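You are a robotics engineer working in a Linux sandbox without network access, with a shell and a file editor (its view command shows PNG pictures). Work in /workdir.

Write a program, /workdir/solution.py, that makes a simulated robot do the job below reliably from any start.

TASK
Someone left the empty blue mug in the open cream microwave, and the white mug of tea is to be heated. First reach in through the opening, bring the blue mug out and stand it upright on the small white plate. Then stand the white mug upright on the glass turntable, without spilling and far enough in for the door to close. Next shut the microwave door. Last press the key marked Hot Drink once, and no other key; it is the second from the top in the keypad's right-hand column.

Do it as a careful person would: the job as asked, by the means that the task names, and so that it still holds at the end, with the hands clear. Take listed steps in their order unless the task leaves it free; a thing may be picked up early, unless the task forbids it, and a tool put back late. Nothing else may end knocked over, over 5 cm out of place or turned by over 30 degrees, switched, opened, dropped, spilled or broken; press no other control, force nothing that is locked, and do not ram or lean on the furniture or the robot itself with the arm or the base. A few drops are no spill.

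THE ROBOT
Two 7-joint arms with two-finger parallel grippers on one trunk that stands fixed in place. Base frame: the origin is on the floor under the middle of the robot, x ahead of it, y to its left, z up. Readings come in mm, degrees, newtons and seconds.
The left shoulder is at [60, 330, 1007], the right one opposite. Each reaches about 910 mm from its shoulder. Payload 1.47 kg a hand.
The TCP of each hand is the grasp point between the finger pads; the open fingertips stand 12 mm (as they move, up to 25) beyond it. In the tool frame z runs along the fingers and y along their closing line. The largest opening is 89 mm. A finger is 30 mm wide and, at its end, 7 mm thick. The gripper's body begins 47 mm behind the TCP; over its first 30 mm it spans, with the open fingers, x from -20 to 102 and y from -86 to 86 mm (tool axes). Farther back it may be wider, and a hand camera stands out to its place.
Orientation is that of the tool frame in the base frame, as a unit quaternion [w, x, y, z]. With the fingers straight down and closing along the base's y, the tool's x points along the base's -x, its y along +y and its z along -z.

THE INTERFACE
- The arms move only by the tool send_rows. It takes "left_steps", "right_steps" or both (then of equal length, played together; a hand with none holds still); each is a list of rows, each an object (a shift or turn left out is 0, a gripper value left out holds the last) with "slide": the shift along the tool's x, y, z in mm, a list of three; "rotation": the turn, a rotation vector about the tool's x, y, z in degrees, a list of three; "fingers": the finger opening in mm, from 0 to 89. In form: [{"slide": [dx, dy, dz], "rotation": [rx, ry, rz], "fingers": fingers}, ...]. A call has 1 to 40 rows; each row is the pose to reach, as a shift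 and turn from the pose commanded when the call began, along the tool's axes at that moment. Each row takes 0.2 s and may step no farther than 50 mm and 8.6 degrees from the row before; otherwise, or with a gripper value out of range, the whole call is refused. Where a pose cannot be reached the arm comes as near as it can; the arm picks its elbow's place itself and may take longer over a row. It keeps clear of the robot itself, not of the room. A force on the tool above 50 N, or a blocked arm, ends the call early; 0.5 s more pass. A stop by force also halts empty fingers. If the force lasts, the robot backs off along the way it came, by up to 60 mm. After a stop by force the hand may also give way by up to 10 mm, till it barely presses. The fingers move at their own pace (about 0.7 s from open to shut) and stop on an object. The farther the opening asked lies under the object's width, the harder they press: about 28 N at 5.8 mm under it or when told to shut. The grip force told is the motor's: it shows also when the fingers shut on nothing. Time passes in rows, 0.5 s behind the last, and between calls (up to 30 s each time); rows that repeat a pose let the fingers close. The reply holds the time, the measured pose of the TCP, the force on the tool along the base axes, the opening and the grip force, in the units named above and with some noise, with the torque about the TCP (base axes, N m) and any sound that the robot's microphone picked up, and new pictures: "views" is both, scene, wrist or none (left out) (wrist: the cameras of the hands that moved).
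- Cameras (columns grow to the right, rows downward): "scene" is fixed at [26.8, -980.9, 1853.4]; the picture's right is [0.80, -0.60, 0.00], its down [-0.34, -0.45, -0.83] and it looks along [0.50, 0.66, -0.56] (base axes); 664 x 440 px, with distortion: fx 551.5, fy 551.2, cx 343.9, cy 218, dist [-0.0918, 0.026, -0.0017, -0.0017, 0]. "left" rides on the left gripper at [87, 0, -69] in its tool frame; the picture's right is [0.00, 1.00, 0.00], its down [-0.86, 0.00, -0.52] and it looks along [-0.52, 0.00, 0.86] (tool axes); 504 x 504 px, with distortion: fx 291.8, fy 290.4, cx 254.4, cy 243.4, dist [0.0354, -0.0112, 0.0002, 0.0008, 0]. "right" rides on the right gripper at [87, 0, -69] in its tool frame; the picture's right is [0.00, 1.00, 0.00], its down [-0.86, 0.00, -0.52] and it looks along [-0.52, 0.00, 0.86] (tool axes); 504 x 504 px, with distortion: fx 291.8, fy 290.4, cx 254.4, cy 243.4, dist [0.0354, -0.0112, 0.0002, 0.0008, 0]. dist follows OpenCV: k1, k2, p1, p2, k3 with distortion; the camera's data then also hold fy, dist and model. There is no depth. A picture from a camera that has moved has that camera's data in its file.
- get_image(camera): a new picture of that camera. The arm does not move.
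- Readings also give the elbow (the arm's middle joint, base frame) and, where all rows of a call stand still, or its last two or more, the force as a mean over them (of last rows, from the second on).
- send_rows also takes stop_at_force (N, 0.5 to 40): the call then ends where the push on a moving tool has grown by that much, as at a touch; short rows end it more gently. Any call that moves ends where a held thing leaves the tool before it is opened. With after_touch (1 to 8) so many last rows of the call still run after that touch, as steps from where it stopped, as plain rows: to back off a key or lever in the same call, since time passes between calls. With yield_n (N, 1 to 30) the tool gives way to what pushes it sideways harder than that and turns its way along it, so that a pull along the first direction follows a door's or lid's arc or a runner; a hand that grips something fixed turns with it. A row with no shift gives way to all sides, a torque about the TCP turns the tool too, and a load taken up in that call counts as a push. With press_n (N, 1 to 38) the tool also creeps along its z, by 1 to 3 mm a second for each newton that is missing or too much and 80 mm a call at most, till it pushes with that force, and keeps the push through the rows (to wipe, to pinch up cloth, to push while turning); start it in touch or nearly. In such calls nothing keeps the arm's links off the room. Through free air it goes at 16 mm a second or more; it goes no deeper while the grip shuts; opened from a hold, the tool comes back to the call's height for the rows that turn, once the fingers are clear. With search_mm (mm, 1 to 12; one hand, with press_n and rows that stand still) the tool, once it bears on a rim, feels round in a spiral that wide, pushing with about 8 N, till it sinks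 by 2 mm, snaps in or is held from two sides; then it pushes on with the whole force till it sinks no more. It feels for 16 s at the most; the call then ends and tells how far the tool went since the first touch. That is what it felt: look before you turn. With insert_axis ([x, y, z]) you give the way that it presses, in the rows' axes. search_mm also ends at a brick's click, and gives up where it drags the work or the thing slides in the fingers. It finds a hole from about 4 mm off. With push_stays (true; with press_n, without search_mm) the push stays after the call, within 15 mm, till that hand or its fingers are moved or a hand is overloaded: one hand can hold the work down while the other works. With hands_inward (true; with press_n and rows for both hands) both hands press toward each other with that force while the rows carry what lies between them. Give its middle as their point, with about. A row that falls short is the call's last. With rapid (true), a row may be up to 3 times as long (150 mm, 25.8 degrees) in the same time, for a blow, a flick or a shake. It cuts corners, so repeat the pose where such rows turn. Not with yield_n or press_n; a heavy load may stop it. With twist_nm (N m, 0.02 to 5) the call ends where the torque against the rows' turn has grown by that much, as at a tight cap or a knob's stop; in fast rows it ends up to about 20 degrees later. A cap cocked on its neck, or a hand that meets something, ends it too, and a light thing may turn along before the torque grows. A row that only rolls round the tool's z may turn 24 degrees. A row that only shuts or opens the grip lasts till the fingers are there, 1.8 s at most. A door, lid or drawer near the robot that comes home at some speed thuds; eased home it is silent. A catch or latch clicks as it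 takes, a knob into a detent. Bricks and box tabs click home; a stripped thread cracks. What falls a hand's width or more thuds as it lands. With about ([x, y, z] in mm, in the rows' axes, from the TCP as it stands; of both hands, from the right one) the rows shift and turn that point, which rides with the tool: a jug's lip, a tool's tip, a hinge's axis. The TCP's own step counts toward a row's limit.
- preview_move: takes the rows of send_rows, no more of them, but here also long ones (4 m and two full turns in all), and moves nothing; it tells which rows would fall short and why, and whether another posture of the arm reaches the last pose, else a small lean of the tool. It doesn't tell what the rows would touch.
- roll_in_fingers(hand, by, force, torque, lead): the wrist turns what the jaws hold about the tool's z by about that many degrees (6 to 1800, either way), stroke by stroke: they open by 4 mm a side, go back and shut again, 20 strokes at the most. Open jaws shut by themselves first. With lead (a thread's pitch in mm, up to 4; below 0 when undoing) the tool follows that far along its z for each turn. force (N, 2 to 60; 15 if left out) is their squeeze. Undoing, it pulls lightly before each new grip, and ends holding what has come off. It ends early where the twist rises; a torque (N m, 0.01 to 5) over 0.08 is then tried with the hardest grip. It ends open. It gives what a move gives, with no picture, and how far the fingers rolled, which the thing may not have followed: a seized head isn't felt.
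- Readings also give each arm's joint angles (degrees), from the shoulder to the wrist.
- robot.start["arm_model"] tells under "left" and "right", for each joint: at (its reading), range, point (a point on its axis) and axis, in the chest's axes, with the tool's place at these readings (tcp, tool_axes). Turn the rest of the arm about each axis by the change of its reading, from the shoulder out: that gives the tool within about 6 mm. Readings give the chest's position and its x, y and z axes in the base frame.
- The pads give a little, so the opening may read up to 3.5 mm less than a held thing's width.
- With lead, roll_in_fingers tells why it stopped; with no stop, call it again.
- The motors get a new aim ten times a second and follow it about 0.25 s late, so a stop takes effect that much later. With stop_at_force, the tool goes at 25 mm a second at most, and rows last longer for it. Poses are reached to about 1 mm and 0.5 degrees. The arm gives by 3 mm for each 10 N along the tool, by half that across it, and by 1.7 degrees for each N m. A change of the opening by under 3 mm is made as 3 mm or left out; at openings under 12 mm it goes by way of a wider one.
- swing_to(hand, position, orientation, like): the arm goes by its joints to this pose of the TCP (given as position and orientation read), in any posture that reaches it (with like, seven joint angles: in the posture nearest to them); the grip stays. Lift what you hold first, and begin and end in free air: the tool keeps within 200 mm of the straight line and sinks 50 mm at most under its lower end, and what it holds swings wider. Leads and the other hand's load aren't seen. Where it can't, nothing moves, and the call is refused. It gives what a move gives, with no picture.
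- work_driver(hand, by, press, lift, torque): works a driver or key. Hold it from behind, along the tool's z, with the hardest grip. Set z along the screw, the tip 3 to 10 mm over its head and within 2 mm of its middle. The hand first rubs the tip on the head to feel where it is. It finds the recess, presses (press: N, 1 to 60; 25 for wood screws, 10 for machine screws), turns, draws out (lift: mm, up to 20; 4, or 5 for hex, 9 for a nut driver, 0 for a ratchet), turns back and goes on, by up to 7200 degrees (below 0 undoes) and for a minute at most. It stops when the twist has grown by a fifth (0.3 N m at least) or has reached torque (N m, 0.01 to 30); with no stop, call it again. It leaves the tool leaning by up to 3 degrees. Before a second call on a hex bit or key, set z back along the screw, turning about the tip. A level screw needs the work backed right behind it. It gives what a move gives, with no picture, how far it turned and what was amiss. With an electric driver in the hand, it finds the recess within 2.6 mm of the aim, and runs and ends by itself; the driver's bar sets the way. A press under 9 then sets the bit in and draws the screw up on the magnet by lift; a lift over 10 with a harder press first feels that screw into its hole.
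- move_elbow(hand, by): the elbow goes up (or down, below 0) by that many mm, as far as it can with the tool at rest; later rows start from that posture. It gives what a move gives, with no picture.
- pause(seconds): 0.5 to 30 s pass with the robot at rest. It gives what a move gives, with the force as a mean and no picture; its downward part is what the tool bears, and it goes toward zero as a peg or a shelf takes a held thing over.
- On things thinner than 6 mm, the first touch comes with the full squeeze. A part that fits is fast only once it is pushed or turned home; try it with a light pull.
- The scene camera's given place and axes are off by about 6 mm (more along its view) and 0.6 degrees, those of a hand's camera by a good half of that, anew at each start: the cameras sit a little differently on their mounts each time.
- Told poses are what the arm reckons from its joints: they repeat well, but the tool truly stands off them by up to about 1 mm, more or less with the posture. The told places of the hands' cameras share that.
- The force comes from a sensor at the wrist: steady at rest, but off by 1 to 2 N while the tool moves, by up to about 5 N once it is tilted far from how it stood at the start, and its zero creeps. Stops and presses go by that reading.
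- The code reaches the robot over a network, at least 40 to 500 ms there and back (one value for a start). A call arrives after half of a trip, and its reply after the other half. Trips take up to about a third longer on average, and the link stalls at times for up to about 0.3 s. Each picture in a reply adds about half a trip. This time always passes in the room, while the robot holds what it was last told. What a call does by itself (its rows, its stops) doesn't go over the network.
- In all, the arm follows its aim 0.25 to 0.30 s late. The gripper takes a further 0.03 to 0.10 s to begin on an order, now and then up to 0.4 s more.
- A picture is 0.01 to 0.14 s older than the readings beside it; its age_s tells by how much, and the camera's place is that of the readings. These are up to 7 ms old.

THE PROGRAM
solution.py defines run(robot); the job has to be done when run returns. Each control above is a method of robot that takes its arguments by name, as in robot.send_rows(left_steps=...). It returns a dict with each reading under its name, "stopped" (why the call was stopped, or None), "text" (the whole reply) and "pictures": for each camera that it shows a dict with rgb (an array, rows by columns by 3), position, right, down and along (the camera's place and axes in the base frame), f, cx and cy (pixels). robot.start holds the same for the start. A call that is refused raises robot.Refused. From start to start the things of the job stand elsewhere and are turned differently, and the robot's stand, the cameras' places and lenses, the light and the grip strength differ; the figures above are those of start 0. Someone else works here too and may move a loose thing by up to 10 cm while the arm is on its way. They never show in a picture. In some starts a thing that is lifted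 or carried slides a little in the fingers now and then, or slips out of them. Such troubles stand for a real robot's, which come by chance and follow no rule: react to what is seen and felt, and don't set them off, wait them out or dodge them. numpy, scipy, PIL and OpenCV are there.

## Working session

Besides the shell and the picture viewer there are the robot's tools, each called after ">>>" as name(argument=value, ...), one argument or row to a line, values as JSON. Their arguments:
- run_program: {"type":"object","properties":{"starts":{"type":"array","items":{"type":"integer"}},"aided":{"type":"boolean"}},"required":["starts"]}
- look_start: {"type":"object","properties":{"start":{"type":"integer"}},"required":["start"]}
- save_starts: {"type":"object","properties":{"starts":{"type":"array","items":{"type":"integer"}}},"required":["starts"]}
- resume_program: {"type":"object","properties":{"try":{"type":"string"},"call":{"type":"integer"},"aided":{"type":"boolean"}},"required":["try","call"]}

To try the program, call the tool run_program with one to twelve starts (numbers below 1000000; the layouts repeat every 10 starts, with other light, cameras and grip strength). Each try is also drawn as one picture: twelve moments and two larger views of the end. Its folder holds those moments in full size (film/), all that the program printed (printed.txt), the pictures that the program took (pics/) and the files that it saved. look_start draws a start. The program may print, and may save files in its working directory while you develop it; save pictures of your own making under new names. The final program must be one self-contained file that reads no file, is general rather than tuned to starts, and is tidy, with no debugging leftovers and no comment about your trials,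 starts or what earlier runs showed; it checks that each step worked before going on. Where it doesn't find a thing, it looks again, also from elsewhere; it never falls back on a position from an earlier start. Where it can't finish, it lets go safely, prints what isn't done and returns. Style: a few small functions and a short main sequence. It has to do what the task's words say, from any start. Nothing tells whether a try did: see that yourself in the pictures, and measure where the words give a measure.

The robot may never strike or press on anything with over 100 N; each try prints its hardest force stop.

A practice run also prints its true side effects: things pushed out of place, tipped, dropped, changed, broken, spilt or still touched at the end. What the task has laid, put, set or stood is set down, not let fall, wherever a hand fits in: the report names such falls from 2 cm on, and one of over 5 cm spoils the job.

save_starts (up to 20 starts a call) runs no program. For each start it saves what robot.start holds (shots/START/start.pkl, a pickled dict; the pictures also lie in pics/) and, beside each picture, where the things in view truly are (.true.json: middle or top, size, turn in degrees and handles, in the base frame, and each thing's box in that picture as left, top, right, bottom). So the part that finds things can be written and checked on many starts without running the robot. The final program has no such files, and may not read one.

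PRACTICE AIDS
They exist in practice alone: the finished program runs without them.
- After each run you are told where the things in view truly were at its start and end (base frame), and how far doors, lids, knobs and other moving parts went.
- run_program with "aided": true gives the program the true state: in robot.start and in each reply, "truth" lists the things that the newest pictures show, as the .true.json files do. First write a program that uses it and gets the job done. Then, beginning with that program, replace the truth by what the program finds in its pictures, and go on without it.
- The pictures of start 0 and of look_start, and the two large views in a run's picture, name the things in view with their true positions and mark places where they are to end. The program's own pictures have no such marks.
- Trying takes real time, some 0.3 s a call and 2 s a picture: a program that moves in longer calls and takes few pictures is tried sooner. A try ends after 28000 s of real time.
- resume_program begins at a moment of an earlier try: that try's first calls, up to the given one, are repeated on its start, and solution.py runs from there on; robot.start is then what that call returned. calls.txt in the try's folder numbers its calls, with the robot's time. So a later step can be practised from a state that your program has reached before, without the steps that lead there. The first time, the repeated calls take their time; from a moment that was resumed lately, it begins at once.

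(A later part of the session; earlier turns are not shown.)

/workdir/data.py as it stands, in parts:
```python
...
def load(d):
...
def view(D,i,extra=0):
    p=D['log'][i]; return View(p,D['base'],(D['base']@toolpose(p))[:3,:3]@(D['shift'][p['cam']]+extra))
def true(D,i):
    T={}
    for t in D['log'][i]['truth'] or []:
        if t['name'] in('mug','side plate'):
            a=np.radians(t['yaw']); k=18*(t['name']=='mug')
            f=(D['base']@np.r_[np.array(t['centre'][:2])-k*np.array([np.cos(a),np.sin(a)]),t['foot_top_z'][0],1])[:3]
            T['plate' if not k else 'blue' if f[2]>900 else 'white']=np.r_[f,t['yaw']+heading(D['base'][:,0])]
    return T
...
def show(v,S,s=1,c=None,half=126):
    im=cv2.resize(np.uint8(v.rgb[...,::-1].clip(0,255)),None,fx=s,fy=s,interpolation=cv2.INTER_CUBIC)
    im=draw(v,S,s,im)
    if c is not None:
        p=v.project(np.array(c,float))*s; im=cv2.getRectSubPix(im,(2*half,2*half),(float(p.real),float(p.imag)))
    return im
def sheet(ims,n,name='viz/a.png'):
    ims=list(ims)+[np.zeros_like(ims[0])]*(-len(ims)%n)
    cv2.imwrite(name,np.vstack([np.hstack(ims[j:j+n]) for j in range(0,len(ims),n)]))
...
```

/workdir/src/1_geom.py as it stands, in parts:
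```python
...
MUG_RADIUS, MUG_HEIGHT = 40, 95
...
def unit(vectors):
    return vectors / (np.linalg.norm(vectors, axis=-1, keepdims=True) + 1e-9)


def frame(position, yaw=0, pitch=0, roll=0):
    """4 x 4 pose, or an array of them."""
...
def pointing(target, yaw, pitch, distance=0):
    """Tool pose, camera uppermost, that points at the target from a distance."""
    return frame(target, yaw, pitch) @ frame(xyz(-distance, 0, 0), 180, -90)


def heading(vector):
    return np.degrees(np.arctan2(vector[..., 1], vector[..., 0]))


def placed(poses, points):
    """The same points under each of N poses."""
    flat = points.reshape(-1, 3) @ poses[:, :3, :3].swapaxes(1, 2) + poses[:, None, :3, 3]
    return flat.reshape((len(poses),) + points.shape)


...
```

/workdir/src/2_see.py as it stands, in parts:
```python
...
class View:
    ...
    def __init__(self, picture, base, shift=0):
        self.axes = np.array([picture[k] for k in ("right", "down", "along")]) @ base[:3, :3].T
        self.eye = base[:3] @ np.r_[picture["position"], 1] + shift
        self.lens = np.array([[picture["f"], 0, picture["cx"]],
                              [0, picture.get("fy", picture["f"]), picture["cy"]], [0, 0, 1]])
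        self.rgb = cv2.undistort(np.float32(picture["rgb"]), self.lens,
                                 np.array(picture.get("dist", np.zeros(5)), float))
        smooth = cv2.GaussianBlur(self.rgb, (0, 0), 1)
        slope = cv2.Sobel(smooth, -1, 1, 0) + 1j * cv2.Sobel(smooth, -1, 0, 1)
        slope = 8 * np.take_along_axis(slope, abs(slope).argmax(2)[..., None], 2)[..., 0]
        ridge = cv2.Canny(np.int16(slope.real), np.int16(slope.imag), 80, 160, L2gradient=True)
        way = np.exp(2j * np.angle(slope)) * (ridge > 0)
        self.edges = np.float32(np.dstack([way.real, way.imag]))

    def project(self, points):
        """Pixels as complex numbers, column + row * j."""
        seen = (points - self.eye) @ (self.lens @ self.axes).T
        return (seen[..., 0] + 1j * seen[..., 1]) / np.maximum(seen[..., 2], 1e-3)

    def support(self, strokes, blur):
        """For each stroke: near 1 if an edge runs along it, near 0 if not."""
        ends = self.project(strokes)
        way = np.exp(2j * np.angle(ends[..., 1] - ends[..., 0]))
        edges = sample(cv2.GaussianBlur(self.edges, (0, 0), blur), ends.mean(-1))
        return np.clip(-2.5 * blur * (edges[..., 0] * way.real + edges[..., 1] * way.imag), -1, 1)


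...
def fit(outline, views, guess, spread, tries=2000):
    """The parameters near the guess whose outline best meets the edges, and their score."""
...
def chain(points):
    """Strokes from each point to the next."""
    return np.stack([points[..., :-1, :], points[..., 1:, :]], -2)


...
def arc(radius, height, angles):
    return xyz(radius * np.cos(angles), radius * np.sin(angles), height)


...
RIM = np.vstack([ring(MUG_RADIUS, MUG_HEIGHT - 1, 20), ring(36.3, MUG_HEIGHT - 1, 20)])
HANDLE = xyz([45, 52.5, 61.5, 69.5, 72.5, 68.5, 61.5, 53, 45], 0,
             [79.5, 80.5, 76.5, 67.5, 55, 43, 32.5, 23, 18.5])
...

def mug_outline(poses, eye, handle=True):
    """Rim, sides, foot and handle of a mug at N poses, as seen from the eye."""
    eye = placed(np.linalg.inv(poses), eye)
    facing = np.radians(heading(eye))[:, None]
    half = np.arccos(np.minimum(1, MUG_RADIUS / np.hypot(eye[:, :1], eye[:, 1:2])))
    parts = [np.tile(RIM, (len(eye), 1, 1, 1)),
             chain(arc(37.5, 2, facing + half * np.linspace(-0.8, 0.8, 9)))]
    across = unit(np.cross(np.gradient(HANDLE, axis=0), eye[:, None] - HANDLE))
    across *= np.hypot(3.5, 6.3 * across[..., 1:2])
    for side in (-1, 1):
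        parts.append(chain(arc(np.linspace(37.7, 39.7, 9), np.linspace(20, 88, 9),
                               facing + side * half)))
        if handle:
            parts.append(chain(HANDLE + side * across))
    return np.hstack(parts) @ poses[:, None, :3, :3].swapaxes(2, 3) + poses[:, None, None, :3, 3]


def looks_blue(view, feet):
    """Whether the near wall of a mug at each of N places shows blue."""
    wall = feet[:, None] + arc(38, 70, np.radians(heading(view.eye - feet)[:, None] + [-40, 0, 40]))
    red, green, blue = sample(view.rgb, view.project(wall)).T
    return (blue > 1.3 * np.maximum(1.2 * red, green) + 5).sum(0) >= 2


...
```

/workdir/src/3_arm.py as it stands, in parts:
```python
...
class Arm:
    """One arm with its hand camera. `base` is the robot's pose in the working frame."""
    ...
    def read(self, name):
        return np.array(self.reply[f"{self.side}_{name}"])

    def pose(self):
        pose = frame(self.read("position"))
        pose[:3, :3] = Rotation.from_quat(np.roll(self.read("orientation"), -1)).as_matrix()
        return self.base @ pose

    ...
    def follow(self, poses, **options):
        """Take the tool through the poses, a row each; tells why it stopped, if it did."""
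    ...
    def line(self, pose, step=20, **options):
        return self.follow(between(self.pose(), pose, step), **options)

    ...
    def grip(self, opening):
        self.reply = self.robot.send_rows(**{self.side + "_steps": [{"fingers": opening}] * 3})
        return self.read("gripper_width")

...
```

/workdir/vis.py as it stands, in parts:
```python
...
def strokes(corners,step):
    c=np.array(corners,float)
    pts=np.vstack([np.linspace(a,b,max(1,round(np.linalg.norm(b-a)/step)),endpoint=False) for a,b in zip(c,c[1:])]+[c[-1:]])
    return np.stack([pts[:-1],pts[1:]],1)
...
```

```bash
cd /workdir; cut -c1-170 runs/007_start7/trace.txt | sed 's/  */ /g' | grep -v "^[0-9]* swing" | head -150
```

```text
1 send_ r 1.1 [ 376 -108 1290] [ 41 0 -6 61 0 119 -145] F [ 0.6 0.2 -0.4] w 88.8 0.0 
3 PIC 0 right [([863.0, 194.0, 996.0], -160.0, 0), ([931.0, -291.0, 880.0], -130.0, 0), ([656.0, -118.0, 917.0], 146.0, 0)]
 # fit wake [-0. 1.6 -1.3] 0.71
4 send_ l 6.4 [ 278 160 1290] [ 46 -22 -5 81 -2 120 -140] F [ 0.1 -0.1 0.3] w 88.8 0.0 
7 PIC 1 left [([863.0, 194.0, 996.0], -160.0, 0), ([931.0, -291.0, 880.0], -130.0, 0), ([656.0, -118.0, 917.0], 146.0, 0)]
 # fit wake [ 1.5 3.5 -1.5] 0.85
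9 PIC 2 left [([863.0, 194.0, 996.0], -160.0, 0), ([931.0, -291.0, 880.0], -130.0, 0), ([656.0, -118.0, 917.0], 146.0, 0)]
 # fit search_oven [-780.5 -405.5 0. 0.3] 0.82
13 PIC 3 left [([863.0, 194.0, 996.0], -160.0, 0), ([931.0, -291.0, 880.0], -130.0, 0), ([656.0, -118.0, 917.0], 146.0, 0)]
 # fit find_oven [ -0.2 -249.4 1058.6 0. ] 0.82
16 PIC 4 left [([863.0, 194.0, 996.0], -160.0, 0), ([931.0, -291.0, 880.0], -130.0, 0), ([656.0, -118.0, 917.0], 146.0, 0)]
 # fit search_mug [-109.1 -530.8 870. ] 0.65
 # fit refine_mug [-108.9 -531. 871.1 -18.3] 0.55
 # fit search_mug [-109. -530.8 870. ] 0.65
 # fit refine_mug [-108.9 -531.1 871.2 -18.3] 0.55
18 PIC 5 left [([863.0, 194.0, 996.0], -160.0, 0), ([931.0, -291.0, 880.0], -130.0, 0), ([656.0, -118.0, 917.0], 146.0, 0)]
 # fit search_plate [ 153.4 -691.9 870. 0. ] 0.93
25 PIC 6 left [([863.0, 194.0, 996.0], -160.0, 0), ([931.0, -291.0, 880.0], -130.0, 0), ([656.0, -118.0, 917.0], 146.0, 0)]
 # fit search_mug [ 101.1 -199.4 948. ] 0.67
 # fit refine_mug [ 99.9 -199.5 949.1 -158.4] 0.7
 # fit search_mug [ 100.9 -199.4 948. ] 0.67
 # fit refine_mug [ 100. -199.5 949.2 -158.4] 0.7
 # plan blue left -1 [70.2 0. 56.7] [-1. 0. -0.2] [-115. -250. 870.] -160.00000000000003
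27 PIC 7 left [([863.0, 194.0, 996.0], -160.0, 0), ([931.0, -291.0, 880.0], -130.0, 0), ([656.0, -118.0, 917.0], 146.0, 0)]
 # fit refine_mug [ 98.8 -199.7 949.6 -159.6] 0.76
28 send_ l 54.1 [ 746 152 1018] [ 34 48 1 80 74 -57 -50] F [ 1.6 -1.6 2.8] w 88.8 0.1 
29 send_ l 57.8 [ 813 178 1004] [ 29 61 0 57 79 -49 -62] F [ 1.5 -1.5 2.7] w 88.8 0.1 
30 send_ l 59.8 [ 814 178 1005] [ 29 61 0 57 79 -49 -62] F [ 1.6 -1.2 3.6] w 13.6 27.7 
31 send_ l 61.4 [ 814 177 1019] [ 29 60 0 55 81 -49 -65] F [ 1.6 -1.5 0.3] w 13.6 27.8 
32 PIC 8 left [([864.0, 194.0, 1009.0], -161.0, 0), ([931.0, -291.0, 880.0], -130.0, 0), ([656.0, -118.0, 917.0], 146.0, 0)]
33 send_ l 64.1 [ 713 178 1018] [ 33 40 0 97 68 -58 -40] F [ 0.8 -2.2 1.8] w 14.1 27.6 
34 send_ l 66.4 [631 178 987] [ 36 33 3 117 67 -67 -28] F [ 1.3 -1.5 -0.5] w 13.6 28.1 
35 send_ l 68.5 [600 130 940] [ 41 41 5 115 69 -74 -24] F [ 1.4 -1.3 -0.3] w 13.6 27.9 
36 PIC 9 left [([657.0, 148.0, 927.0], -161.0, 3), ([931.0, -291.0, 880.0], -130.0, 0), ([656.0, -118.0, 917.0], 146.0, 0)]
37 send_ l 70.8 [600 130 932] [ 41 42 5 115 69 -74 -23] F [ 1.6 -1.7 2.3] w 13.6 27.6 stopped in row 6 (left hand): the force on the tool changed by as much as was a
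38 send_ l 72.8 [600 130 932] [ 41 42 5 115 69 -74 -23] F [ 1.4 -1.6 2.9] w 88.3 0.0 
39 send_ l 74.6 [530 106 945] [ 46 37 9 122 76 -80 -22] F [ 1.4 -1.7 2.8] w 88.3 0.0 
40 PIC 10 left [([661.0, 148.0, 917.0], -162.0, 0), ([931.0, -291.0, 880.0], -130.0, 0), ([656.0, -118.0, 917.0], 146.0, 0)]
 # fit refine_mug [-102.4 -245.8 870.4 -160.7] 0.66
 # plan blue right -1 [71.6 0. 58.3] [-0.9 0. -0.3] [ 153.4 -691.9 879. ] 180.0
50 PIC 11 right [([661.0, 148.0, 917.0], -162.0, 0), ([931.0, -291.0, 880.0], -130.0, 0), ([656.0, -118.0, 917.0], 146.0, 0)]
 # fit refine_mug [-103.2 -247.7 869.1 -160.4] 0.72
51 send_ r 96.3 [543 108 953] [ 59 33 0 115 55 -48 -28] F [-0.3 0. -0.4] w 88.8 0.1 
52 send_ r 100.1 [610 132 929] [ 56 44 -3 99 53 -42 -29] F [-0.2 -0.2 -0.4] w 88.8 0.1 
53 send_ r 102.1 [610 132 929] [ 56 44 -3 99 53 -42 -29] F [-0.2 -0.4 -0.6] w 13.6 27.1 
54 send_ r 103.5 [611 130 942] [ 57 43 -3 99 54 -40 -31] F [-0.1 -0.4 -3.2] w 13.6 27.9 
55 PIC 12 right [([662.0, 147.0, 930.0], -162.0, 0), ([931.0, -291.0, 880.0], -130.0, 0), ([656.0, -118.0, 917.0], 146.0, 0)]
56 send_ r 106.2 [ 609 132 1048] [ 62 33 -9 92 77 -32 -56] F [-0.1 -0.5 -3.4] w 13.6 27.6 
58 send_ r 109.7 [ 610 15 1050] [ 47 18 1 117 57 -37 -39] F [ 0.1 -0.5 -3.3] w 13.6 27.9 
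59 send_ r 111.8 [ 613 -101 1048] [ 35 7 -1 135 36 -37 -22] F [-0.4 -0.2 -3.1] w 13.6 27.7 
60 send_ r 114.0 [ 644 -198 1048] [ 25 6 -6 138 17 -35 -10] F [-0.5 -0.4 -3.7] w 13.6 27.2 
61 send_ r 116.2 [ 753 -243 1048] [ 17 21 -8 117 9 -28 -3] F [-0.2 -0.1 -3.5] w 13.6 28.1 
62 send_ r 118.4 [ 861 -290 1049] [ 10 39 -8 88 7 -16 -1] F [-0.2 -0.2 -4. ] w 13.6 27.6 
64 send_ r 121.8 [ 861 -290 951] [ 2 49 6 88 17 -28 -17] F [ 0.1 -0.4 -2.9] w 13.6 28.0 
66 PIC 13 right [([914.0, -292.0, 939.0], 178.0, 0), ([931.0, -291.0, 880.0], -130.0, 0), ([656.0, -118.0, 917.0], 146.0, 0)]
67 send_ r 126.0 [ 861 -290 935] [ 6 51 0 88 11 -29 -7] F [-0.5 -0.6 -0.5] w 13.6 28.1 stopped in row 9 (right hand): the force on the tool changed by as much as 
68 send_ r 128.0 [ 861 -290 935] [ 6 51 0 88 10 -29 -7] F [-0.2 -0.2 -0.3] w 88.8 0.1 
69 send_ r 130.1 [ 790 -290 961] [ 5 36 1 109 10 -36 -6] F [ 0.2 -0.4 -1.1] w 88.8 0.0 
70 PIC 14 right [([914.0, -291.0, 924.0], 178.0, 0), ([931.0, -291.0, 880.0], -130.0, 0), ([656.0, -118.0, 917.0], 146.0, 0)]
 # fit refine_mug [ 154.7 -692.2 875.3 -180.5] 0.77
 # plan white right 1 [ 0. 0. 74.] [ 0. -0. -1.] [-250. -720. 870.] 119.99999999999999
75 PIC 15 right [([914.0, -291.0, 924.0], 178.0, 0), ([931.0, -291.0, 880.0], -130.0, 0), ([656.0, -118.0, 917.0], 146.0, 0)]
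 # fit refine_mug [-108.7 -530.6 871.7 19.2] 0.69
76 send_ r 144.9 [ 670 -128 1019] [17 37 2 56 -1 86 37] F [ 0.2 -0.1 -0.2] w 88.8 0.0 
77 send_ r 146.7 [ 670 -128 1078] [ 18 50 2 24 -1 106 37] F [ 0. -0.4 -0.6] w 88.8 0.2 
78 PIC 16 right [([914.0, -291.0, 924.0], 178.0, 0), ([931.0, -291.0, 880.0], -130.0, 0), ([656.0, -118.0, 917.0], 146.0, 0)]
 # fit refine_mug [-108.9 -530.3 871.7 24.1] 0.7
 # plan white right 1 [ 0. 0. 74.] [ 0.3 -0.2 -1. ] [-115. -610. 870.] 140.0
81 PIC 17 right [([914.0, -291.0, 924.0], 178.0, 0), ([931.0, -291.0, 880.0], -130.0, 0), ([656.0, -118.0, 917.0], 146.0, 0)]
 # fit refine_mug [-112.9 -531.2 870.1 144. ] 0.45
82 send_ r 157.4 [ 648 -123 1015] [ 24 17 -2 92 -11 56 39] F [ 0.2 -0.5 -0.2] w 88.8 0.0 
83 send_ r 159.4 [ 625 -118 1086] [ 25 13 -1 87 -11 66 38] F [ 0.3 -0.2 -0.4] w 88.8 0.0 
84 PIC 18 right [([914.0, -291.0, 924.0], 178.0, 0), ([931.0, -291.0, 880.0], -130.0, 0), ([656.0, -118.0, 917.0], 146.0, 0)]
 # fit refine_mug [-109.9 -530.4 870.9 147.5] 0.49
86 PIC 19 right [([914.0, -291.0, 924.0], 178.0, 0), ([931.0, -291.0, 880.0], -130.0, 0), ([656.0, -118.0, 917.0], 146.0, 0)]
 # fit search_mug [-110.3 -530.1 870. ] 0.87
 # fit refine_mug [-110.4 -529.9 869.5 145.6] 0.84
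 # fit search_mug [-110.3 -530.1 870. ] 0.87
 # fit refine_mug [-110.4 -530. 869.7 145.6] 0.84
 # plan white left -1 [69.2 0. 55.8] [-1. 0. -0.1] [ 135. -192. 948.] 180.0
94 PIC 20 left [([914.0, -291.0, 924.0], 178.0, 0), ([931.0, -291.0, 880.0], -130.0, 0), ([656.0, -118.0, 917.0], 146.0, 0)]
 # fit refine_mug [-107.2 -530.1 870.8 160.5] 0.74
95 send_ l 184.4 [538 -78 933] [ 51 43 4 120 37 -73 -13] F [ 2.3 -2. 1.8] w 88.3 0.0 
96 send_ l 188.1 [ 607 -104 926] [ 49 51 2 104 35 -64 -15] F [ 2.4 -1.7 1.8] w 88.3 0.0 
97 send_ l 190.1 [ 607 -104 926] [ 49 51 2 104 34 -64 -15] F [ 1.8 -2.6 2. ] w 14.1 27.9 
98 send_ l 191.5 [ 608 -104 939] [ 49 49 2 105 35 -63 -16] F [ 2.3 -1.7 -1.6] w 13.6 27.9 
99 PIC 21 left [([914.0, -291.0, 924.0], 178.0, 0), ([931.0, -291.0, 880.0], -130.0, 0), ([657.0, -124.0, 929.0], 159.0, 2)]
100 send_ l 194.3 [614 7 941] [ 42 42 0 120 31 -70 -9] F [ 2.1 -2.1 1. ] w 13.6 28.2 
101 send_ l 196.7 [622 132 940] [ 34 38 -4 132 25 -75 -2] F [ 2.3 -3.4 4.1] w 13.6 28.2 
102 send_ l 199.0 [626 212 985] [ 29 26 -8 140 23 -70 -2] F [ 1.1 -1.7 -1. ] w 13.6 27.9 
103 send_ l 201.4 [ 726 208 1023] [ 26 32 -10 119 20 -56 -4] F [-5. -2.3 4.7] w 13.6 28.0 
105 send_ l 203.9 [ 750 197 1036] [ 18 32 -1 114 19 -51 -9] F [-3. -2.8 3.2] w 13.6 28.4 stops so far: 1, the hardest at 55 N stopped in row 4 (left hand): the for
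106 send_ l 205.2 [ 750 198 1036] [ 18 32 -1 114 19 -51 -9] F [-2.7 -2.6 1.6] w 13.6 27.7 stops so far: 1, the hardest at 55 N stopped in row 3 (left hand): the for
107 send_ l 207.7 [ 750 198 1036] [ 18 32 -1 114 19 -52 -9] F [ 2.1 -1.8 2.4] w 88.3 0.0 stops so far: 1, the hardest at 55 N
108 send_ l 209.6 [ 677 201 1044] [ 20 22 0 130 21 -57 -9] F [ 2.1 -1.8 2.6] w 88.3 0.1 stops so far: 1, the hardest at 55 N
109 PIC 22 left [([914.0, -291.0, 924.0], 178.0, 0), ([931.0, -291.0, 880.0], -130.0, 0), ([641.0, 134.0, 901.0], 119.0, 89)]
 # fit refine_mug [ 32.1 -203.5 951.4 88. ] 0.33
111 PIC 23 left [([914.0, -291.0, 924.0], 178.0, 0), ([931.0, -291.0, 880.0], -130.0, 0), ([641.0, 134.0, 901.0], 119.0, 89)]
 # fit search_mug [ -20. -213.2 948. ] 0.2
113 PIC 24 left [([914.0, -291.0, 924.0], 178.0, 0), ([931.0, -291.0, 880.0], -130.0, 0), ([641.0, 134.0, 901.0], 119.0, 89)]
 # fit search_mug [ -10.1 -211.6 948. ] 0.27
120 PIC 25 left [([914.0, -291.0, 924.0], 178.0, 0), ([931.0, -291.0, 880.0], -130.0, 0), ([641.0, 134.0, 901.0], 119.0, 89)]
 # fit search_mug [ 102.3 -648.1 870. ] 0.29
126 PIC 26 right [([914.0, -291.0, 924.0], 178.0, 0), ([931.0, -291.0, 880.0], -130.0, 0), ([641.0, 134.0, 901.0], 119.0, 89)]
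 # fit search_mug [ 152.3 -692.4 879. ] 0.76
 # fit refine_mug [ 152.8 -692.1 876.8 178.7] 0.73
 # fit search_mug [ 152.3 -692.3 879. ] 0.76
 # fit refine_mug [ 152.8 -692.1 876.3 178.5] 0.73
```

View /workdir/runs/007_start7/film.png

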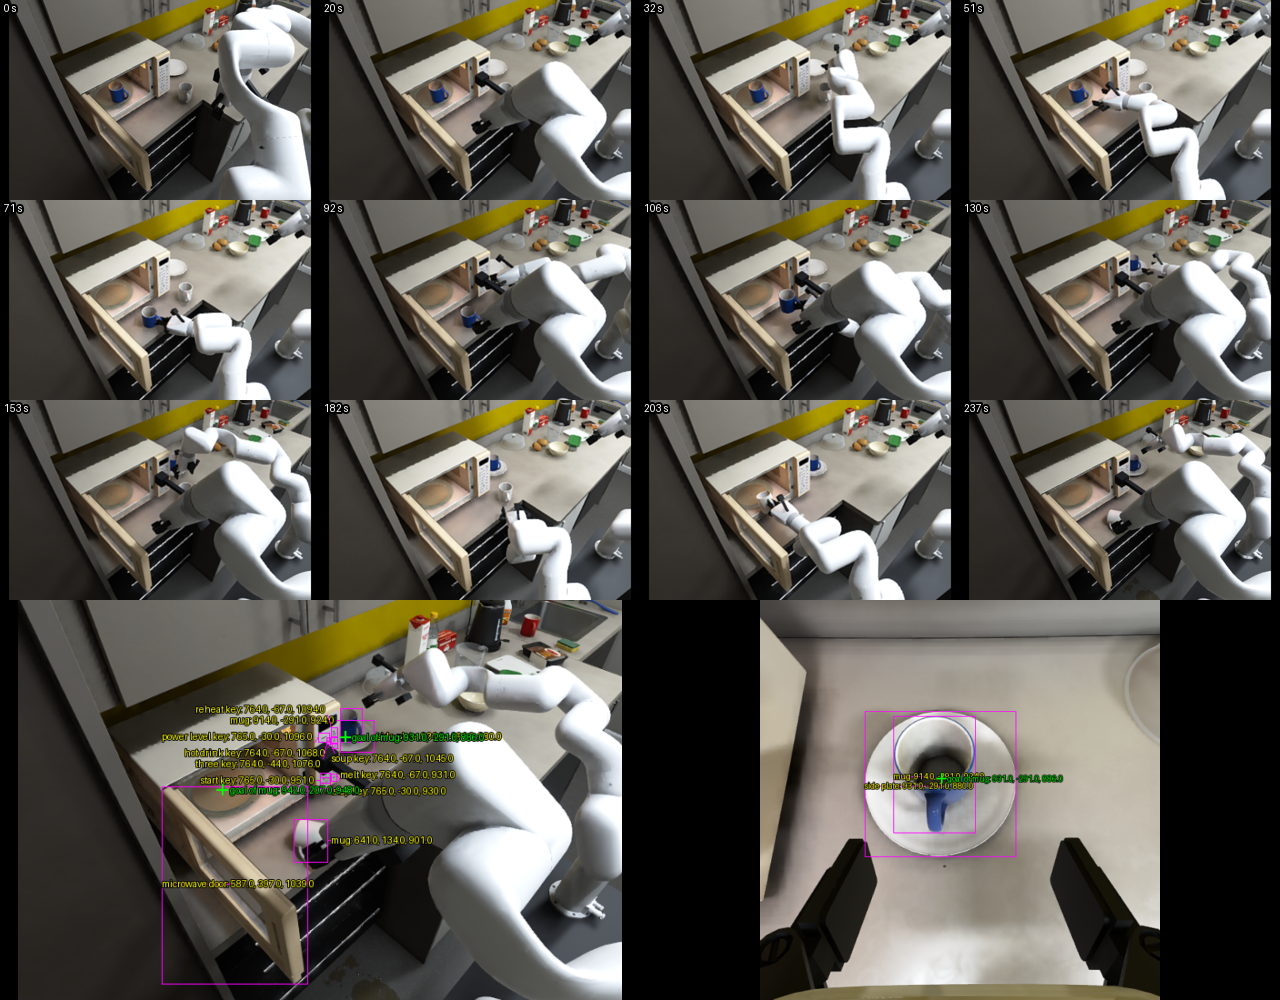

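```bash
cd /workdir && cat > src/x_pinch.py <<'E'
def run(robot):
    a=Arm.__new__(Arm); a.robot=robot; a.side='right'; a.base=np.eye(4); a.reply=robot.pause(seconds=0.5)
    def mug():
        t=[t for t in robot.get_image(camera='right')['truth'] if t['name']=='mug' and t['centre'][1]>0][0]
        return frame((*t['centre'][:2],870),t['yaw'])@frame((-18,0,0)),t['tilt']
    def mom(): return a.read('moment')@a.pose()[:3,1]
    for pitch,hs in((20,(58,50,42,66,74)),(8,(72,66,61,56,50,44,38,32))):
        for h in hs:
            M,t=mug(); r=42+25*np.cos(np.radians(pitch))+13*np.sin(np.radians(pitch))
            G=M@pointing((r,0,h),180,pitch)
            a.line(G,15); m0=mom(); f0=a.read('contact_force')[2]; w=a.grip(0); out=[]
            for d in(3,6):
                a.follow(np.array([M@pointing((r,0,h),180,pitch+d)]*3)); out+= [round(mom()-m0,2),round(a.read('contact_force')[2]-f0,1)]
            a.grip(35); print(pitch,h,round(r),w,*out)
E
cat src/1_geom.py src/2_see.py src/3_arm.py src/x_pinch.py > solution.py; sed -n 48,52p runs/007_start7/calls.txt | cut -c1-100
cat > t2.py <<'E'
__name__="x"; exec(open("data.py").read())
D=load('runs/007_start7'); ims=[];e=[]
for i in(4,15,17,20):
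    v=view(D,i); t=true(D,i)['white']; c=t[:3]+[0,0,50]
    ims.append(show(v,np.zeros((0,2,3)),1.3,c,170))
    v.rgb=np.repeat(np.hypot(*v.edges.T).T[...,None],3,2)*255
    e.append(show(v,mug_outline(frame(t[None,:3],t[3]),v.eye)[0],1.3,c,170))
sheet(ims+e,4)
E
rm -f viz/a.png; python t2.py
```

```text
48 92.2 s swing_to
49 94.1 s swing_to
50 94.4 s get_image
51 96.3 s send_rows
52 100.1 s send_rows
```

>>> resume_program(
  try="007_start7",
  call=51,
  aided=true,
)

```text
start 7: the program ran to its end; ended at 203 s after 79 calls; force stops 0; side effects: none; picture: runs/008_start7/film.png
truly, at the start (base frame, mm): mug middle [863.0, 194.0, 996.0], turned -160.0 degrees; side plate middle [931.0, -291.0, 880.0], turned -130.0 degrees; mug middle [656.0, -118.0, 917.0], turned 146.0 degrees; microwave door middle [587.0, 397.0, 1039.0], turned to 90.0 degrees (shut 0.0, open 100.0); hot drink key middle [764.0, -67.0, 1068.0], slid to -0.0 (shut 0.0, open 1.0); reheat key middle [764.0, -67.0, 1094.0], slid to -0.0 (shut 0.0, open 1.0); power level key middle [765.0, -30.0, 1096.0], slid to -0.0 (shut 0.0, open 1.0); three key middle [764.0, -44.0, 1076.0], slid to -0.0 (shut 0.0, open 1.0); two key middle [765.0, -30.0, 1076.0], slid to -0.0 (shut 0.0, open 1.0); one key middle [765.0, -16.0, 1076.0], slid to -0.0 (shut 0.0, open 1.0); six key middle [764.0, -44.0, 1056.0], slid to -0.0 (shut 0.0, open 1.0); soup key middle [764.0, -67.0, 1045.0], slid to -0.0 (shut 0.0, open 1.0); five key middle [765.0, -30.0, 1056.0], slid to -0.0 (shut 0.0, open 1.0); four key middle [765.0, -16.0, 1056.0], slid to -0.0 (shut 0.0, open 1.0); nine key middle [764.0, -44.0, 1035.0], slid to -0.0 (shut 0.0, open 1.0); baked potato key middle [764.0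, -67.0, 1023.0], slid to -0.0 (shut 0.0, open 1.0)
truly, at the end (base frame, mm): mug middle [657.0, 141.0, 917.0], turned -161.0 degrees; side plate middle [931.0, -291.0, 880.0], turned -130.0 degrees; mug middle [656.0, -118.0, 917.0], turned 146.0 degrees; microwave turntable top [942.0, 207.0, 948.0], turned -90.0 degrees; microwave door middle [587.0, 397.0, 1039.0], turned to 90.0 degrees (shut 0.0, open 100.0); hot drink key middle [764.0, -67.0, 1068.0], slid to -0.0 (shut 0.0, open 1.0); stop key middle [765.0, -30.0, 930.0], slid to -0.0 (shut 0.0, open 1.0); add thirty seconds key middle [765.0, -20.0, 972.0], slid to -0.0 (shut 0.0, open 1.0); start key middle [765.0, -30.0, 951.0], slid to -0.0 (shut 0.0, open 1.0); defrost key middle [765.0, -30.0, 992.0], slid to -0.0 (shut 0.0, open 1.0); keep warm key middle [764.0, -41.0, 972.0], slid to -0.0 (shut 0.0, open 1.0); timer key middle [765.0, -16.0, 1014.0], slid to -0.0 (shut 0.0, open 1.0); zero key middle [765.0, -30.0, 1014.0], slid to -0.0 (shut 0.0, open 1.0); seven key middle [765.0, -16.0, 1035.0], slid to -0.0 (shut 0.0, open 1.0); melt key middle [764.0, -67.0, 931.0], slid to -0.0 (shut 0.0, open 1.0); steam veg key middle [764.0, -67.0, 954.0], slid to -0.0 (shut 0.0, open 1.0)
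truly, parts that move: microwave door turns from 0 (shut) to 100 (open) degrees: 90 at the start, 90 to 90 on the way, 90 at the end; hot drink key slides from 0 (shut) to 1 (open) mm: -0 at the start, -0 to -0 on the way, -0 at the end; reheat key slides from 0 (shut) to 1 (open) mm: -0 at the start, -0 to -0 on the way, -0 at the end; power level key slides from 0 (shut) to 1 (open) mm: -0 at the start, -0 to -0 on the way, -0 at the end; three key slides from 0 (shut) to 1 (open) mm: -0 at the start, -0 to -0 on the way, -0 at the end; two key slides from 0 (shut) to 1 (open) mm: -0 at the start, -0 to -0 on the way, -0 at the end; one key slides from 0 (shut) to 1 (open) mm: -0 at the start, -0 to -0 on the way, -0 at the end; six key slides from 0 (shut) to 1 (open) mm: -0 at the start, -0 to -0 on the way, -0 at the end
20 58 70 13.6 0.24 1.7 0.18 2.7
20 50 70 14.1 0.08 1.8 0.12 3.4
20 42 70 14.1 0.07 2.4 0.17 4.0
20 66 70 13.6 0.18 -0.2 -0.11 -2.8
20 74 70 19.2 0.03 2.4 0.15 6.1
8 72 69 18.9 -0.02 -2.4 -0.12 -1.0
8 66 69 19.5 0.11 2.5 0.19 4.6
8 61 69 13.6 0.04 -1.3 0.36 2.6
8 56 69 13.6 0.44 2.2 0.2 2.7
8 50 69 13.6 0.09 2.6 0.31 2.9
8 44 69 14.1 0.11 2.0 0.1 3.9
8 38 69 14.7 -0.04 -1.1 0.06 -1.2
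8 32 69 14.7 0.04 2.7 0.19 4.6
```

View /workdir/viz/a.png

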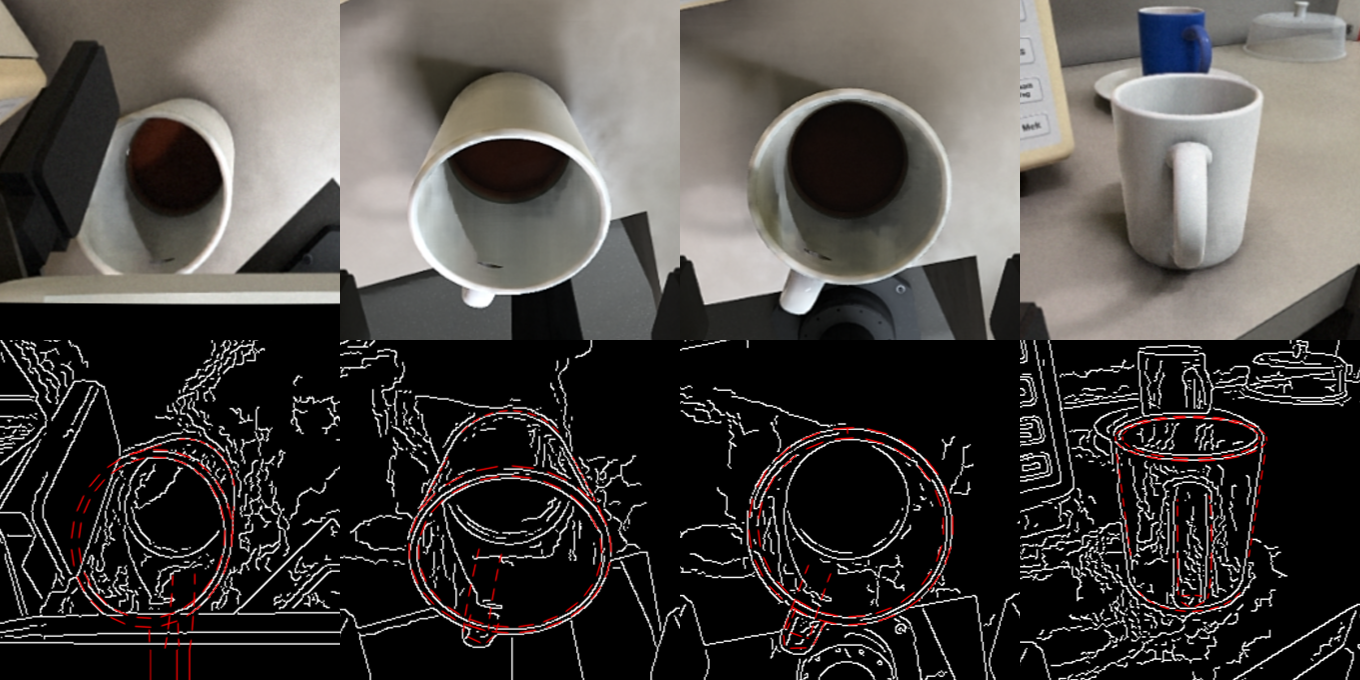

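```bash
cd /workdir && cat > src/x_pinch.py <<'E'
def run(robot):
    a=Arm.__new__(Arm); a.robot=robot; a.side='right'; a.base=np.eye(4); a.reply=robot.pause(seconds=0.5)
    def mug():
        t=[t for t in robot.get_image(camera='right')['truth'] if t['name']=='mug' and t['centre'][1]>0][0]
        return frame((*t['centre'][:2],870),t['yaw'])@frame((-18,0,0)),t['tilt'],t['foot_top_z'][0]
    def mom(): return a.read('moment')@a.pose()[:3,1]
    for pitch,h,r in((20,58,71),(20,58,66),(20,64,66),(20,50,66),(20,42,66),(20,74,66),(10,57,70),(10,57,64),(10,50,64),(5,56,63),(5,48,63),(5,40,62),(0,55,62),(0,47,62),(0,62,62)):
            M,t,_=mug()
            G=M@pointing((r,0,h),180,pitch)
            a.line(G,15); m0=mom(); a.grip(10.5); w=a.grip(10.5); f=a.read('grasp_force')
            U=frame((0,0,22))@G
            a.follow(np.array([frame((0,0,8))@G,U,frame((20,0,15))@U,U,frame((20,0,15))@U,U,U,U])); out=mug()[1:]; m=round(mom()-m0,2)
            a.line(G,6); a.grip(35); print(pitch,h,r,w,f,'tilt,foot',out,m)
E
cat src/1_geom.py src/2_see.py src/3_arm.py src/x_pinch.py > solution.py
```

```text
(no output)
```

>>> resume_program(
  try="007_start7",
  call=51,
  aided=true,
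)

```text
start 7: the program ran to its end; ended at 263 s after 121 calls; force stops 0; side effects: none; picture: runs/009_start7/film.png
truly, at the start (base frame, mm): mug middle [863.0, 194.0, 996.0], turned -160.0 degrees; side plate middle [931.0, -291.0, 880.0], turned -130.0 degrees; mug middle [656.0, -118.0, 917.0], turned 146.0 degrees; microwave door middle [587.0, 397.0, 1039.0], turned to 90.0 degrees (shut 0.0, open 100.0); hot drink key middle [764.0, -67.0, 1068.0], slid to -0.0 (shut 0.0, open 1.0); reheat key middle [764.0, -67.0, 1094.0], slid to -0.0 (shut 0.0, open 1.0); power level key middle [765.0, -30.0, 1096.0], slid to -0.0 (shut 0.0, open 1.0); three key middle [764.0, -44.0, 1076.0], slid to -0.0 (shut 0.0, open 1.0); two key middle [765.0, -30.0, 1076.0], slid to -0.0 (shut 0.0, open 1.0); one key middle [765.0, -16.0, 1076.0], slid to -0.0 (shut 0.0, open 1.0); six key middle [764.0, -44.0, 1056.0], slid to -0.0 (shut 0.0, open 1.0); soup key middle [764.0, -67.0, 1045.0], slid to -0.0 (shut 0.0, open 1.0); five key middle [765.0, -30.0, 1056.0], slid to -0.0 (shut 0.0, open 1.0); four key middle [765.0, -16.0, 1056.0], slid to -0.0 (shut 0.0, open 1.0); nine key middle [764.0, -44.0, 1035.0], slid to -0.0 (shut 0.0, open 1.0); baked potato key middle [764.0, -67.0, 1023.0], slid to -0.0 (shut 0.0, open 1.0)
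truly, at the end (base frame, mm): mug middle [672.0, 144.0, 917.0], turned -167.0 degrees; side plate middle [931.0, -291.0, 880.0], turned -130.0 degrees; mug middle [656.0, -118.0, 917.0], turned 146.0 degrees; microwave turntable top [942.0, 207.0, 948.0], turned -90.0 degrees; microwave door middle [587.0, 397.0, 1039.0], turned to 90.0 degrees (shut 0.0, open 100.0); hot drink key middle [764.0, -67.0, 1068.0], slid to -0.0 (shut 0.0, open 1.0); add thirty seconds key middle [765.0, -20.0, 972.0], slid to -0.0 (shut 0.0, open 1.0); stop key middle [765.0, -30.0, 930.0], slid to -0.0 (shut 0.0, open 1.0); start key middle [765.0, -30.0, 951.0], slid to -0.0 (shut 0.0, open 1.0); timer key middle [765.0, -16.0, 1014.0], slid to -0.0 (shut 0.0, open 1.0); defrost key middle [765.0, -30.0, 992.0], slid to -0.0 (shut 0.0, open 1.0); keep warm key middle [764.0, -41.0, 972.0], slid to -0.0 (shut 0.0, open 1.0); seven key middle [765.0, -16.0, 1035.0], slid to -0.0 (shut 0.0, open 1.0); zero key middle [765.0, -30.0, 1014.0], slid to -0.0 (shut 0.0, open 1.0); eight key middle [765.0, -30.0, 1035.0], slid to -0.0 (shut 0.0, open 1.0); four key middle [765.0, -16.0, 1056.0], slid to -0.0 (shut 0.0, open 1.0)
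truly, parts that move: microwave door turns from 0 (shut) to 100 (open) degrees: 90 at the start, 90 to 90 on the way, 90 at the end; hot drink key slides from 0 (shut) to 1 (open) mm: -0 at the start, -0 to -0 on the way, -0 at the end; reheat key slides from 0 (shut) to 1 (open) mm: -0 at the start, -0 to -0 on the way, -0 at the end; power level key slides from 0 (shut) to 1 (open) mm: -0 at the start, -0 to -0 on the way, -0 at the end; three key slides from 0 (shut) to 1 (open) mm: -0 at the start, -0 to -0 on the way, -0 at the end; two key slides from 0 (shut) to 1 (open) mm: -0 at the start, -0 to -0 on the way, -0 at the end; one key slides from 0 (shut) to 1 (open) mm: -0 at the start, -0 to -0 on the way, -0 at the end; six key slides from 0 (shut) to 1 (open) mm: -0 at the start, -0 to -0 on the way, -0 at the end
20 58 71 13.6 12.1 tilt,foot (15, 868.0) 0.24
20 58 66 13.6 12.7 tilt,foot (18, 867.0) 0.23
20 64 66 13.6 11.5 tilt,foot (1, 890.0) -0.15
20 50 66 13.6 12.1 tilt,foot (14, 868.0) -0.07
20 42 66 14.4 13.4 tilt,foot (16, 868.0) -0.02
20 74 66 21.1 27.7 tilt,foot (31, 865.0) 0.23
10 57 70 13.6 12.7 tilt,foot (10, 874.0) -0.23
10 57 64 13.6 10.7 tilt,foot (7, 878.0) -0.17
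10 50 64 13.6 12.8 tilt,foot (14, 868.0) 0.14
5 56 63 13.1 10.8 tilt,foot (6, 882.0) -0.15
5 48 63 13.6 10.8 tilt,foot (15, 868.0) 0.09
5 40 62 17.6 19.0 tilt,foot (17, 868.0) 0.05
0 55 62 13.1 11.1 tilt,foot (3, 886.0) -0.17
0 47 62 13.6 11.1 tilt,foot (15, 868.0) 0.09
0 62 62 22.4 28.6 tilt,foot (2, 890.0) -0.18
```

```bash
cd /workdir && python - <<'E'
import re
s=open('src/x_pinch.py').read()
s=re.sub(r'for pitch,h,r in.*:','for pitch,h,r in((10,61,73),(10,64,73),(10,67,73),(10,70,73),(10,74,74),(10,64,77),(10,68,77),(10,64,70),(10,67,70),(20,62,70),(20,66,70),(20,70,70),(20,66,75),(20,74,73),(0,61,73),(0,65,73),(0,58,70),(35,70,69),(35,76,69)):',s)
s=s.replace("a.line(G,6); a.grip(35)","a.line(G,6); a.grip(45)")
open('src/x_pinch.py','w').write(s)
E
cat src/1_geom.py src/2_see.py src/3_arm.py src/x_pinch.py > solution.py
```

```text
(no output)
```

>>> resume_program(
  try="007_start7",
  call=51,
  aided=true,
)

```text
start 7: the program ran to its end; ended at 310 s after 153 calls; force stops 0; side effects: none; picture: runs/010_start7/film.png
truly, at the start (base frame, mm): mug middle [863.0, 194.0, 996.0], turned -160.0 degrees; side plate middle [931.0, -291.0, 880.0], turned -130.0 degrees; mug middle [656.0, -118.0, 917.0], turned 146.0 degrees; microwave door middle [587.0, 397.0, 1039.0], turned to 90.0 degrees (shut 0.0, open 100.0); hot drink key middle [764.0, -67.0, 1068.0], slid to -0.0 (shut 0.0, open 1.0); reheat key middle [764.0, -67.0, 1094.0], slid to -0.0 (shut 0.0, open 1.0); power level key middle [765.0, -30.0, 1096.0], slid to -0.0 (shut 0.0, open 1.0); three key middle [764.0, -44.0, 1076.0], slid to -0.0 (shut 0.0, open 1.0); two key middle [765.0, -30.0, 1076.0], slid to -0.0 (shut 0.0, open 1.0); one key middle [765.0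, -16.0, 1076.0], slid to -0.0 (shut 0.0, open 1.0); six key middle [764.0, -44.0, 1056.0], slid to -0.0 (shut 0.0, open 1.0); soup key middle [764.0, -67.0, 1045.0], slid to -0.0 (shut 0.0, open 1.0); five key middle [765.0, -30.0, 1056.0], slid to -0.0 (shut 0.0, open 1.0); four key middle [765.0, -16.0, 1056.0], slid to -0.0 (shut 0.0, open 1.0); nine key middle [764.0, -44.0, 1035.0], slid to -0.0 (shut 0.0, open 1.0); baked potato key middle [764.0, -67.0, 1023.0], slid to -0.0 (shut 0.0, open 1.0)
truly, at the end (base frame, mm): mug middle [664.0, 146.0, 917.0], turned -160.0 degrees; side plate middle [931.0, -291.0, 880.0], turned -130.0 degrees; mug middle [656.0, -118.0, 917.0], turned 146.0 degrees; microwave turntable top [942.0, 207.0, 948.0], turned -90.0 degrees; microwave door middle [587.0, 397.0, 1039.0], turned to 90.0 degrees (shut 0.0, open 100.0); hot drink key middle [764.0, -67.0, 1068.0], slid to -0.0 (shut 0.0, open 1.0); add thirty seconds key middle [765.0, -20.0, 972.0], slid to -0.0 (shut 0.0, open 1.0); start key middle [765.0, -30.0, 951.0], slid to -0.0 (shut 0.0, open 1.0); stop key middle [765.0, -30.0, 930.0], slid to -0.0 (shut 0.0, open 1.0); timer key middle [765.0, -16.0, 1014.0], slid to -0.0 (shut 0.0, open 1.0); defrost key middle [765.0, -30.0, 992.0], slid to -0.0 (shut 0.0, open 1.0); seven key middle [765.0, -16.0, 1035.0], slid to -0.0 (shut 0.0, open 1.0); keep warm key middle [764.0, -41.0, 972.0], slid to -0.0 (shut 0.0, open 1.0); zero key middle [765.0, -30.0, 1014.0], slid to -0.0 (shut 0.0, open 1.0); four key middle [765.0, -16.0, 1056.0], slid to -0.0 (shut 0.0, open 1.0); eight key middle [765.0, -30.0, 1035.0], slid to -0.0 (shut 0.0, open 1.0)
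truly, parts that move: microwave door turns from 0 (shut) to 100 (open) degrees: 90 at the start, 90 to 90 on the way, 90 at the end; hot drink key slides from 0 (shut) to 1 (open) mm: -0 at the start, -0 to -0 on the way, -0 at the end; reheat key slides from 0 (shut) to 1 (open) mm: -0 at the start, -0 to -0 on the way, -0 at the end; power level key slides from 0 (shut) to 1 (open) mm: -0 at the start, -0 to -0 on the way, -0 at the end; three key slides from 0 (shut) to 1 (open) mm: -0 at the start, -0 to -0 on the way, -0 at the end; two key slides from 0 (shut) to 1 (open) mm: -0 at the start, -0 to -0 on the way, -0 at the end; one key slides from 0 (shut) to 1 (open) mm: -0 at the start, -0 to -0 on the way, -0 at the end; six key slides from 0 (shut) to 1 (open) mm: -0 at the start, -0 to -0 on the way, -0 at the end
10 61 73 13.6 12.0 tilt,foot (0, 891.0) -0.15
10 64 73 13.6 12.7 tilt,foot (1, 891.0) -0.19
10 67 73 13.6 12.0 tilt,foot (15, 869.0) -0.19
10 70 73 16.3 21.8 tilt,foot (26, 865.0) 0.13
10 74 74 15.2 16.2 tilt,foot (29, 864.0) 0.05
10 64 77 13.6 12.4 tilt,foot (1, 889.0) -0.27
10 68 77 14.1 11.9 tilt,foot (19, 867.0) 0.03
10 64 70 13.6 12.1 tilt,foot (0, 894.0) -0.22
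10 67 70 18.4 21.3 tilt,foot (21, 867.0) 0.12
20 62 70 13.6 12.8 tilt,foot (6, 879.0) -0.26
20 66 70 13.6 12.3 tilt,foot (6, 881.0) -0.18
20 70 70 13.6 12.2 tilt,foot (5, 887.0) -0.14
20 66 75 13.6 12.0 tilt,foot (0, 870.0) 0.01
20 74 73 13.6 11.8 tilt,foot (22, 868.0) -0.12
0 61 73 13.6 12.6 tilt,foot (16, 868.0) 0.06
0 65 73 13.6 12.3 tilt,foot (6, 883.0) -0.25
0 58 70 13.6 12.1 tilt,foot (0, 892.0) -0.22
35 70 69 13.6 12.7 tilt,foot (3, 888.0) -0.17
35 76 69 13.6 12.6 tilt,foot (0, 894.0) -0.19
```

```bash
cd /workdir && python - <<'E'
s=open('src/2_see.py').read()
s=s.replace("way = np.exp(2j * np.angle(slope)) * (ridge > 0)","way = np.exp(2j * np.angle(slope)) * (ridge > 0) * abs(slope) / (abs(slope) + FAINT)")
s=s.replace('''        """For each stroke: near 1 if an edge runs along it, near 0 if not."""
        ends = self.project(strokes)
''','''        """For each stroke: near 1 if an edge runs along it, near 0 if not; NaN ones are hidden."""
        ends = self.project(np.nan_to_num(strokes))
''')
s=s.replace('''        return np.clip(-2.5 * blur * (edges[..., 0] * way.real + edges[..., 1] * way.imag), -1, 1)
''','''        match = -2.5 * blur * (edges[..., 0] * way.real + edges[..., 1] * way.imag)
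        return np.where(np.isnan(strokes[..., 0].sum(-1)), HID, match.clip(-1, 1))
''')
a=s.index('def mug_outline'); b=s.index('def looks_blue')
s=s[:a]+'''def mug_outline(poses, eye, handle=True):
    """Rim, sides, foot and handle of a mug at N poses, as seen from the eye."""
    eye = placed(np.linalg.inv(poses), eye)
    facing, aside = np.radians(heading(eye))[:, None], np.hypot(eye[:, :1], eye[:, 1:2])
    half = np.arccos(MUG_RADIUS / np.where(aside > 55, aside, np.nan))
    parts = [np.tile(RIM, (len(eye), 1, 1, 1)),
             chain(arc(37.5, 2, facing + half * np.linspace(-0.8, 0.8, 9)))]
    parts += [chain(arc(np.linspace(37.7, 39.7, 9), np.linspace(20, 88, 9), facing + side * half))
              for side in (-1, 1)]
    if handle:
        sight = unit(eye[:, None] - HANDLE)
        across = unit(np.cross(np.gradient(HANDLE, axis=0), sight))
        across *= np.hypot(3.5, 6.3 * across[..., 1:2])
        for distance in (15, 35, 60, 90):
            x, y, z = np.moveaxis(HANDLE + distance * sight, -1, 0)
            across[(np.hypot(x, y) < MUG_RADIUS) & (z < MUG_HEIGHT + 10)] = np.nan
        parts += [chain(HANDLE + side * across) for side in (-1, 1)]
    return np.hstack(parts) @ poses[:, None, :3, :3].swapaxes(2, 3) + poses[:, None, None, :3, 3]


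'''+s[b:]
open('src/2_see.py','w').write(s)
E
cat > t3.py <<'E'
__name__="x"; exec(open("data.py").read())
np.set_printoptions(precision=2,suppress=True,linewidth=200)
FAINT=0;HID=.3
DS=pickle.load(open('set5.pkl','rb'))+[load('runs/007_start7')]
C=[]
for D in DS:
    for i in range(min(21,len(D['log']))):
        if D['log'][i]['read'][D['log'][i]['cam']+'_gripper_width']<80: continue
        v=view(D,i)
        for k,t in true(D,i).items():
            p=v.project(t[:3]+[0,0,50])
            if k!='plate' and 70<p.real<430 and 40<p.imag<330 and (k=='white' or (v.eye[2]<1400 and abs(v.eye[1]+200)<200)): C.append((D,i,t))
print(len(C))
for FAINT,HID in eval(sys.argv[1]):
    R=[]
    for D,i,t in C:
        v=view(D,i); f=t+[3,-3,0,50]; o=lambda T,e:mug_outline(frame(T[:,:3],T[:,3]),e)
        for sp in((10,10,0,0),(0,0,0,180),(3,3,3,4)): f,s=fit(o,[v],f,sp,200)
        T=np.tile(f,(180,1)); T[:,3]=t[3]+np.arange(-180,180,2); S=v.support(o(T,v.eye),1.2).mean(1); near=abs(T[:,3]-t[3])<7
        R.append((np.hypot(*(f-t)[:2]),abs((f[3]-t[3]+180)%360-180),s,S[near].max()-S[abs(T[:,3]-t[3])>9].max(),D['n'],i))
    R=np.array(R); print(FAINT,HID,'xy',np.percentile(R[:,0],[50,90,100]),'yaw',np.percentile(R[:,1],[50,90]),'score',np.percentile(R[:,2],[0,10,50]),'margin',np.percentile(R[:,3]*100,[0,10,50]),'bad',R[R[:,1]>6][:,[4,5,1]].round().tolist())
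E
export OMP_NUM_THREADS=1; (python t3.py "[(1,.3),(100,.3)]" > /tmp/a.txt 2>&1 & python t3.py "[(250,.25),(600,.2)]" > /tmp/b.txt 2>&1; wait); cat /tmp/a.txt /tmp/b.txt | grep -v -i warn
```

```text
69
1 0.3 xy [1.94 3.73 5.79] yaw [0.91 2.45] score [0.52 0.68 0.75] margin [-0.77  2.32  5.55] bad [[7.0, 15.0, 127.0], [7.0, 20.0, 14.0]]
100 0.3 xy [1.88 3.44 5.76] yaw [0.85 2.34] score [0.5  0.64 0.7 ] margin [0.   2.66 5.13] bad [[7.0, 20.0, 14.0]]
69
250 0.25 xy [1.88 3.61 5.12] yaw [0.78 2.3 ] score [0.45 0.56 0.63] margin [-0.    2.21  4.65] bad [[7.0, 15.0, 31.0], [7.0, 20.0, 14.0]]
600 0.2 xy [2.06 3.87 4.73] yaw [0.86 2.02] score [0.36 0.45 0.52] margin [0.   1.78 3.65] bad [[7.0, 15.0, 7.0], [7.0, 20.0, 14.0]]
```

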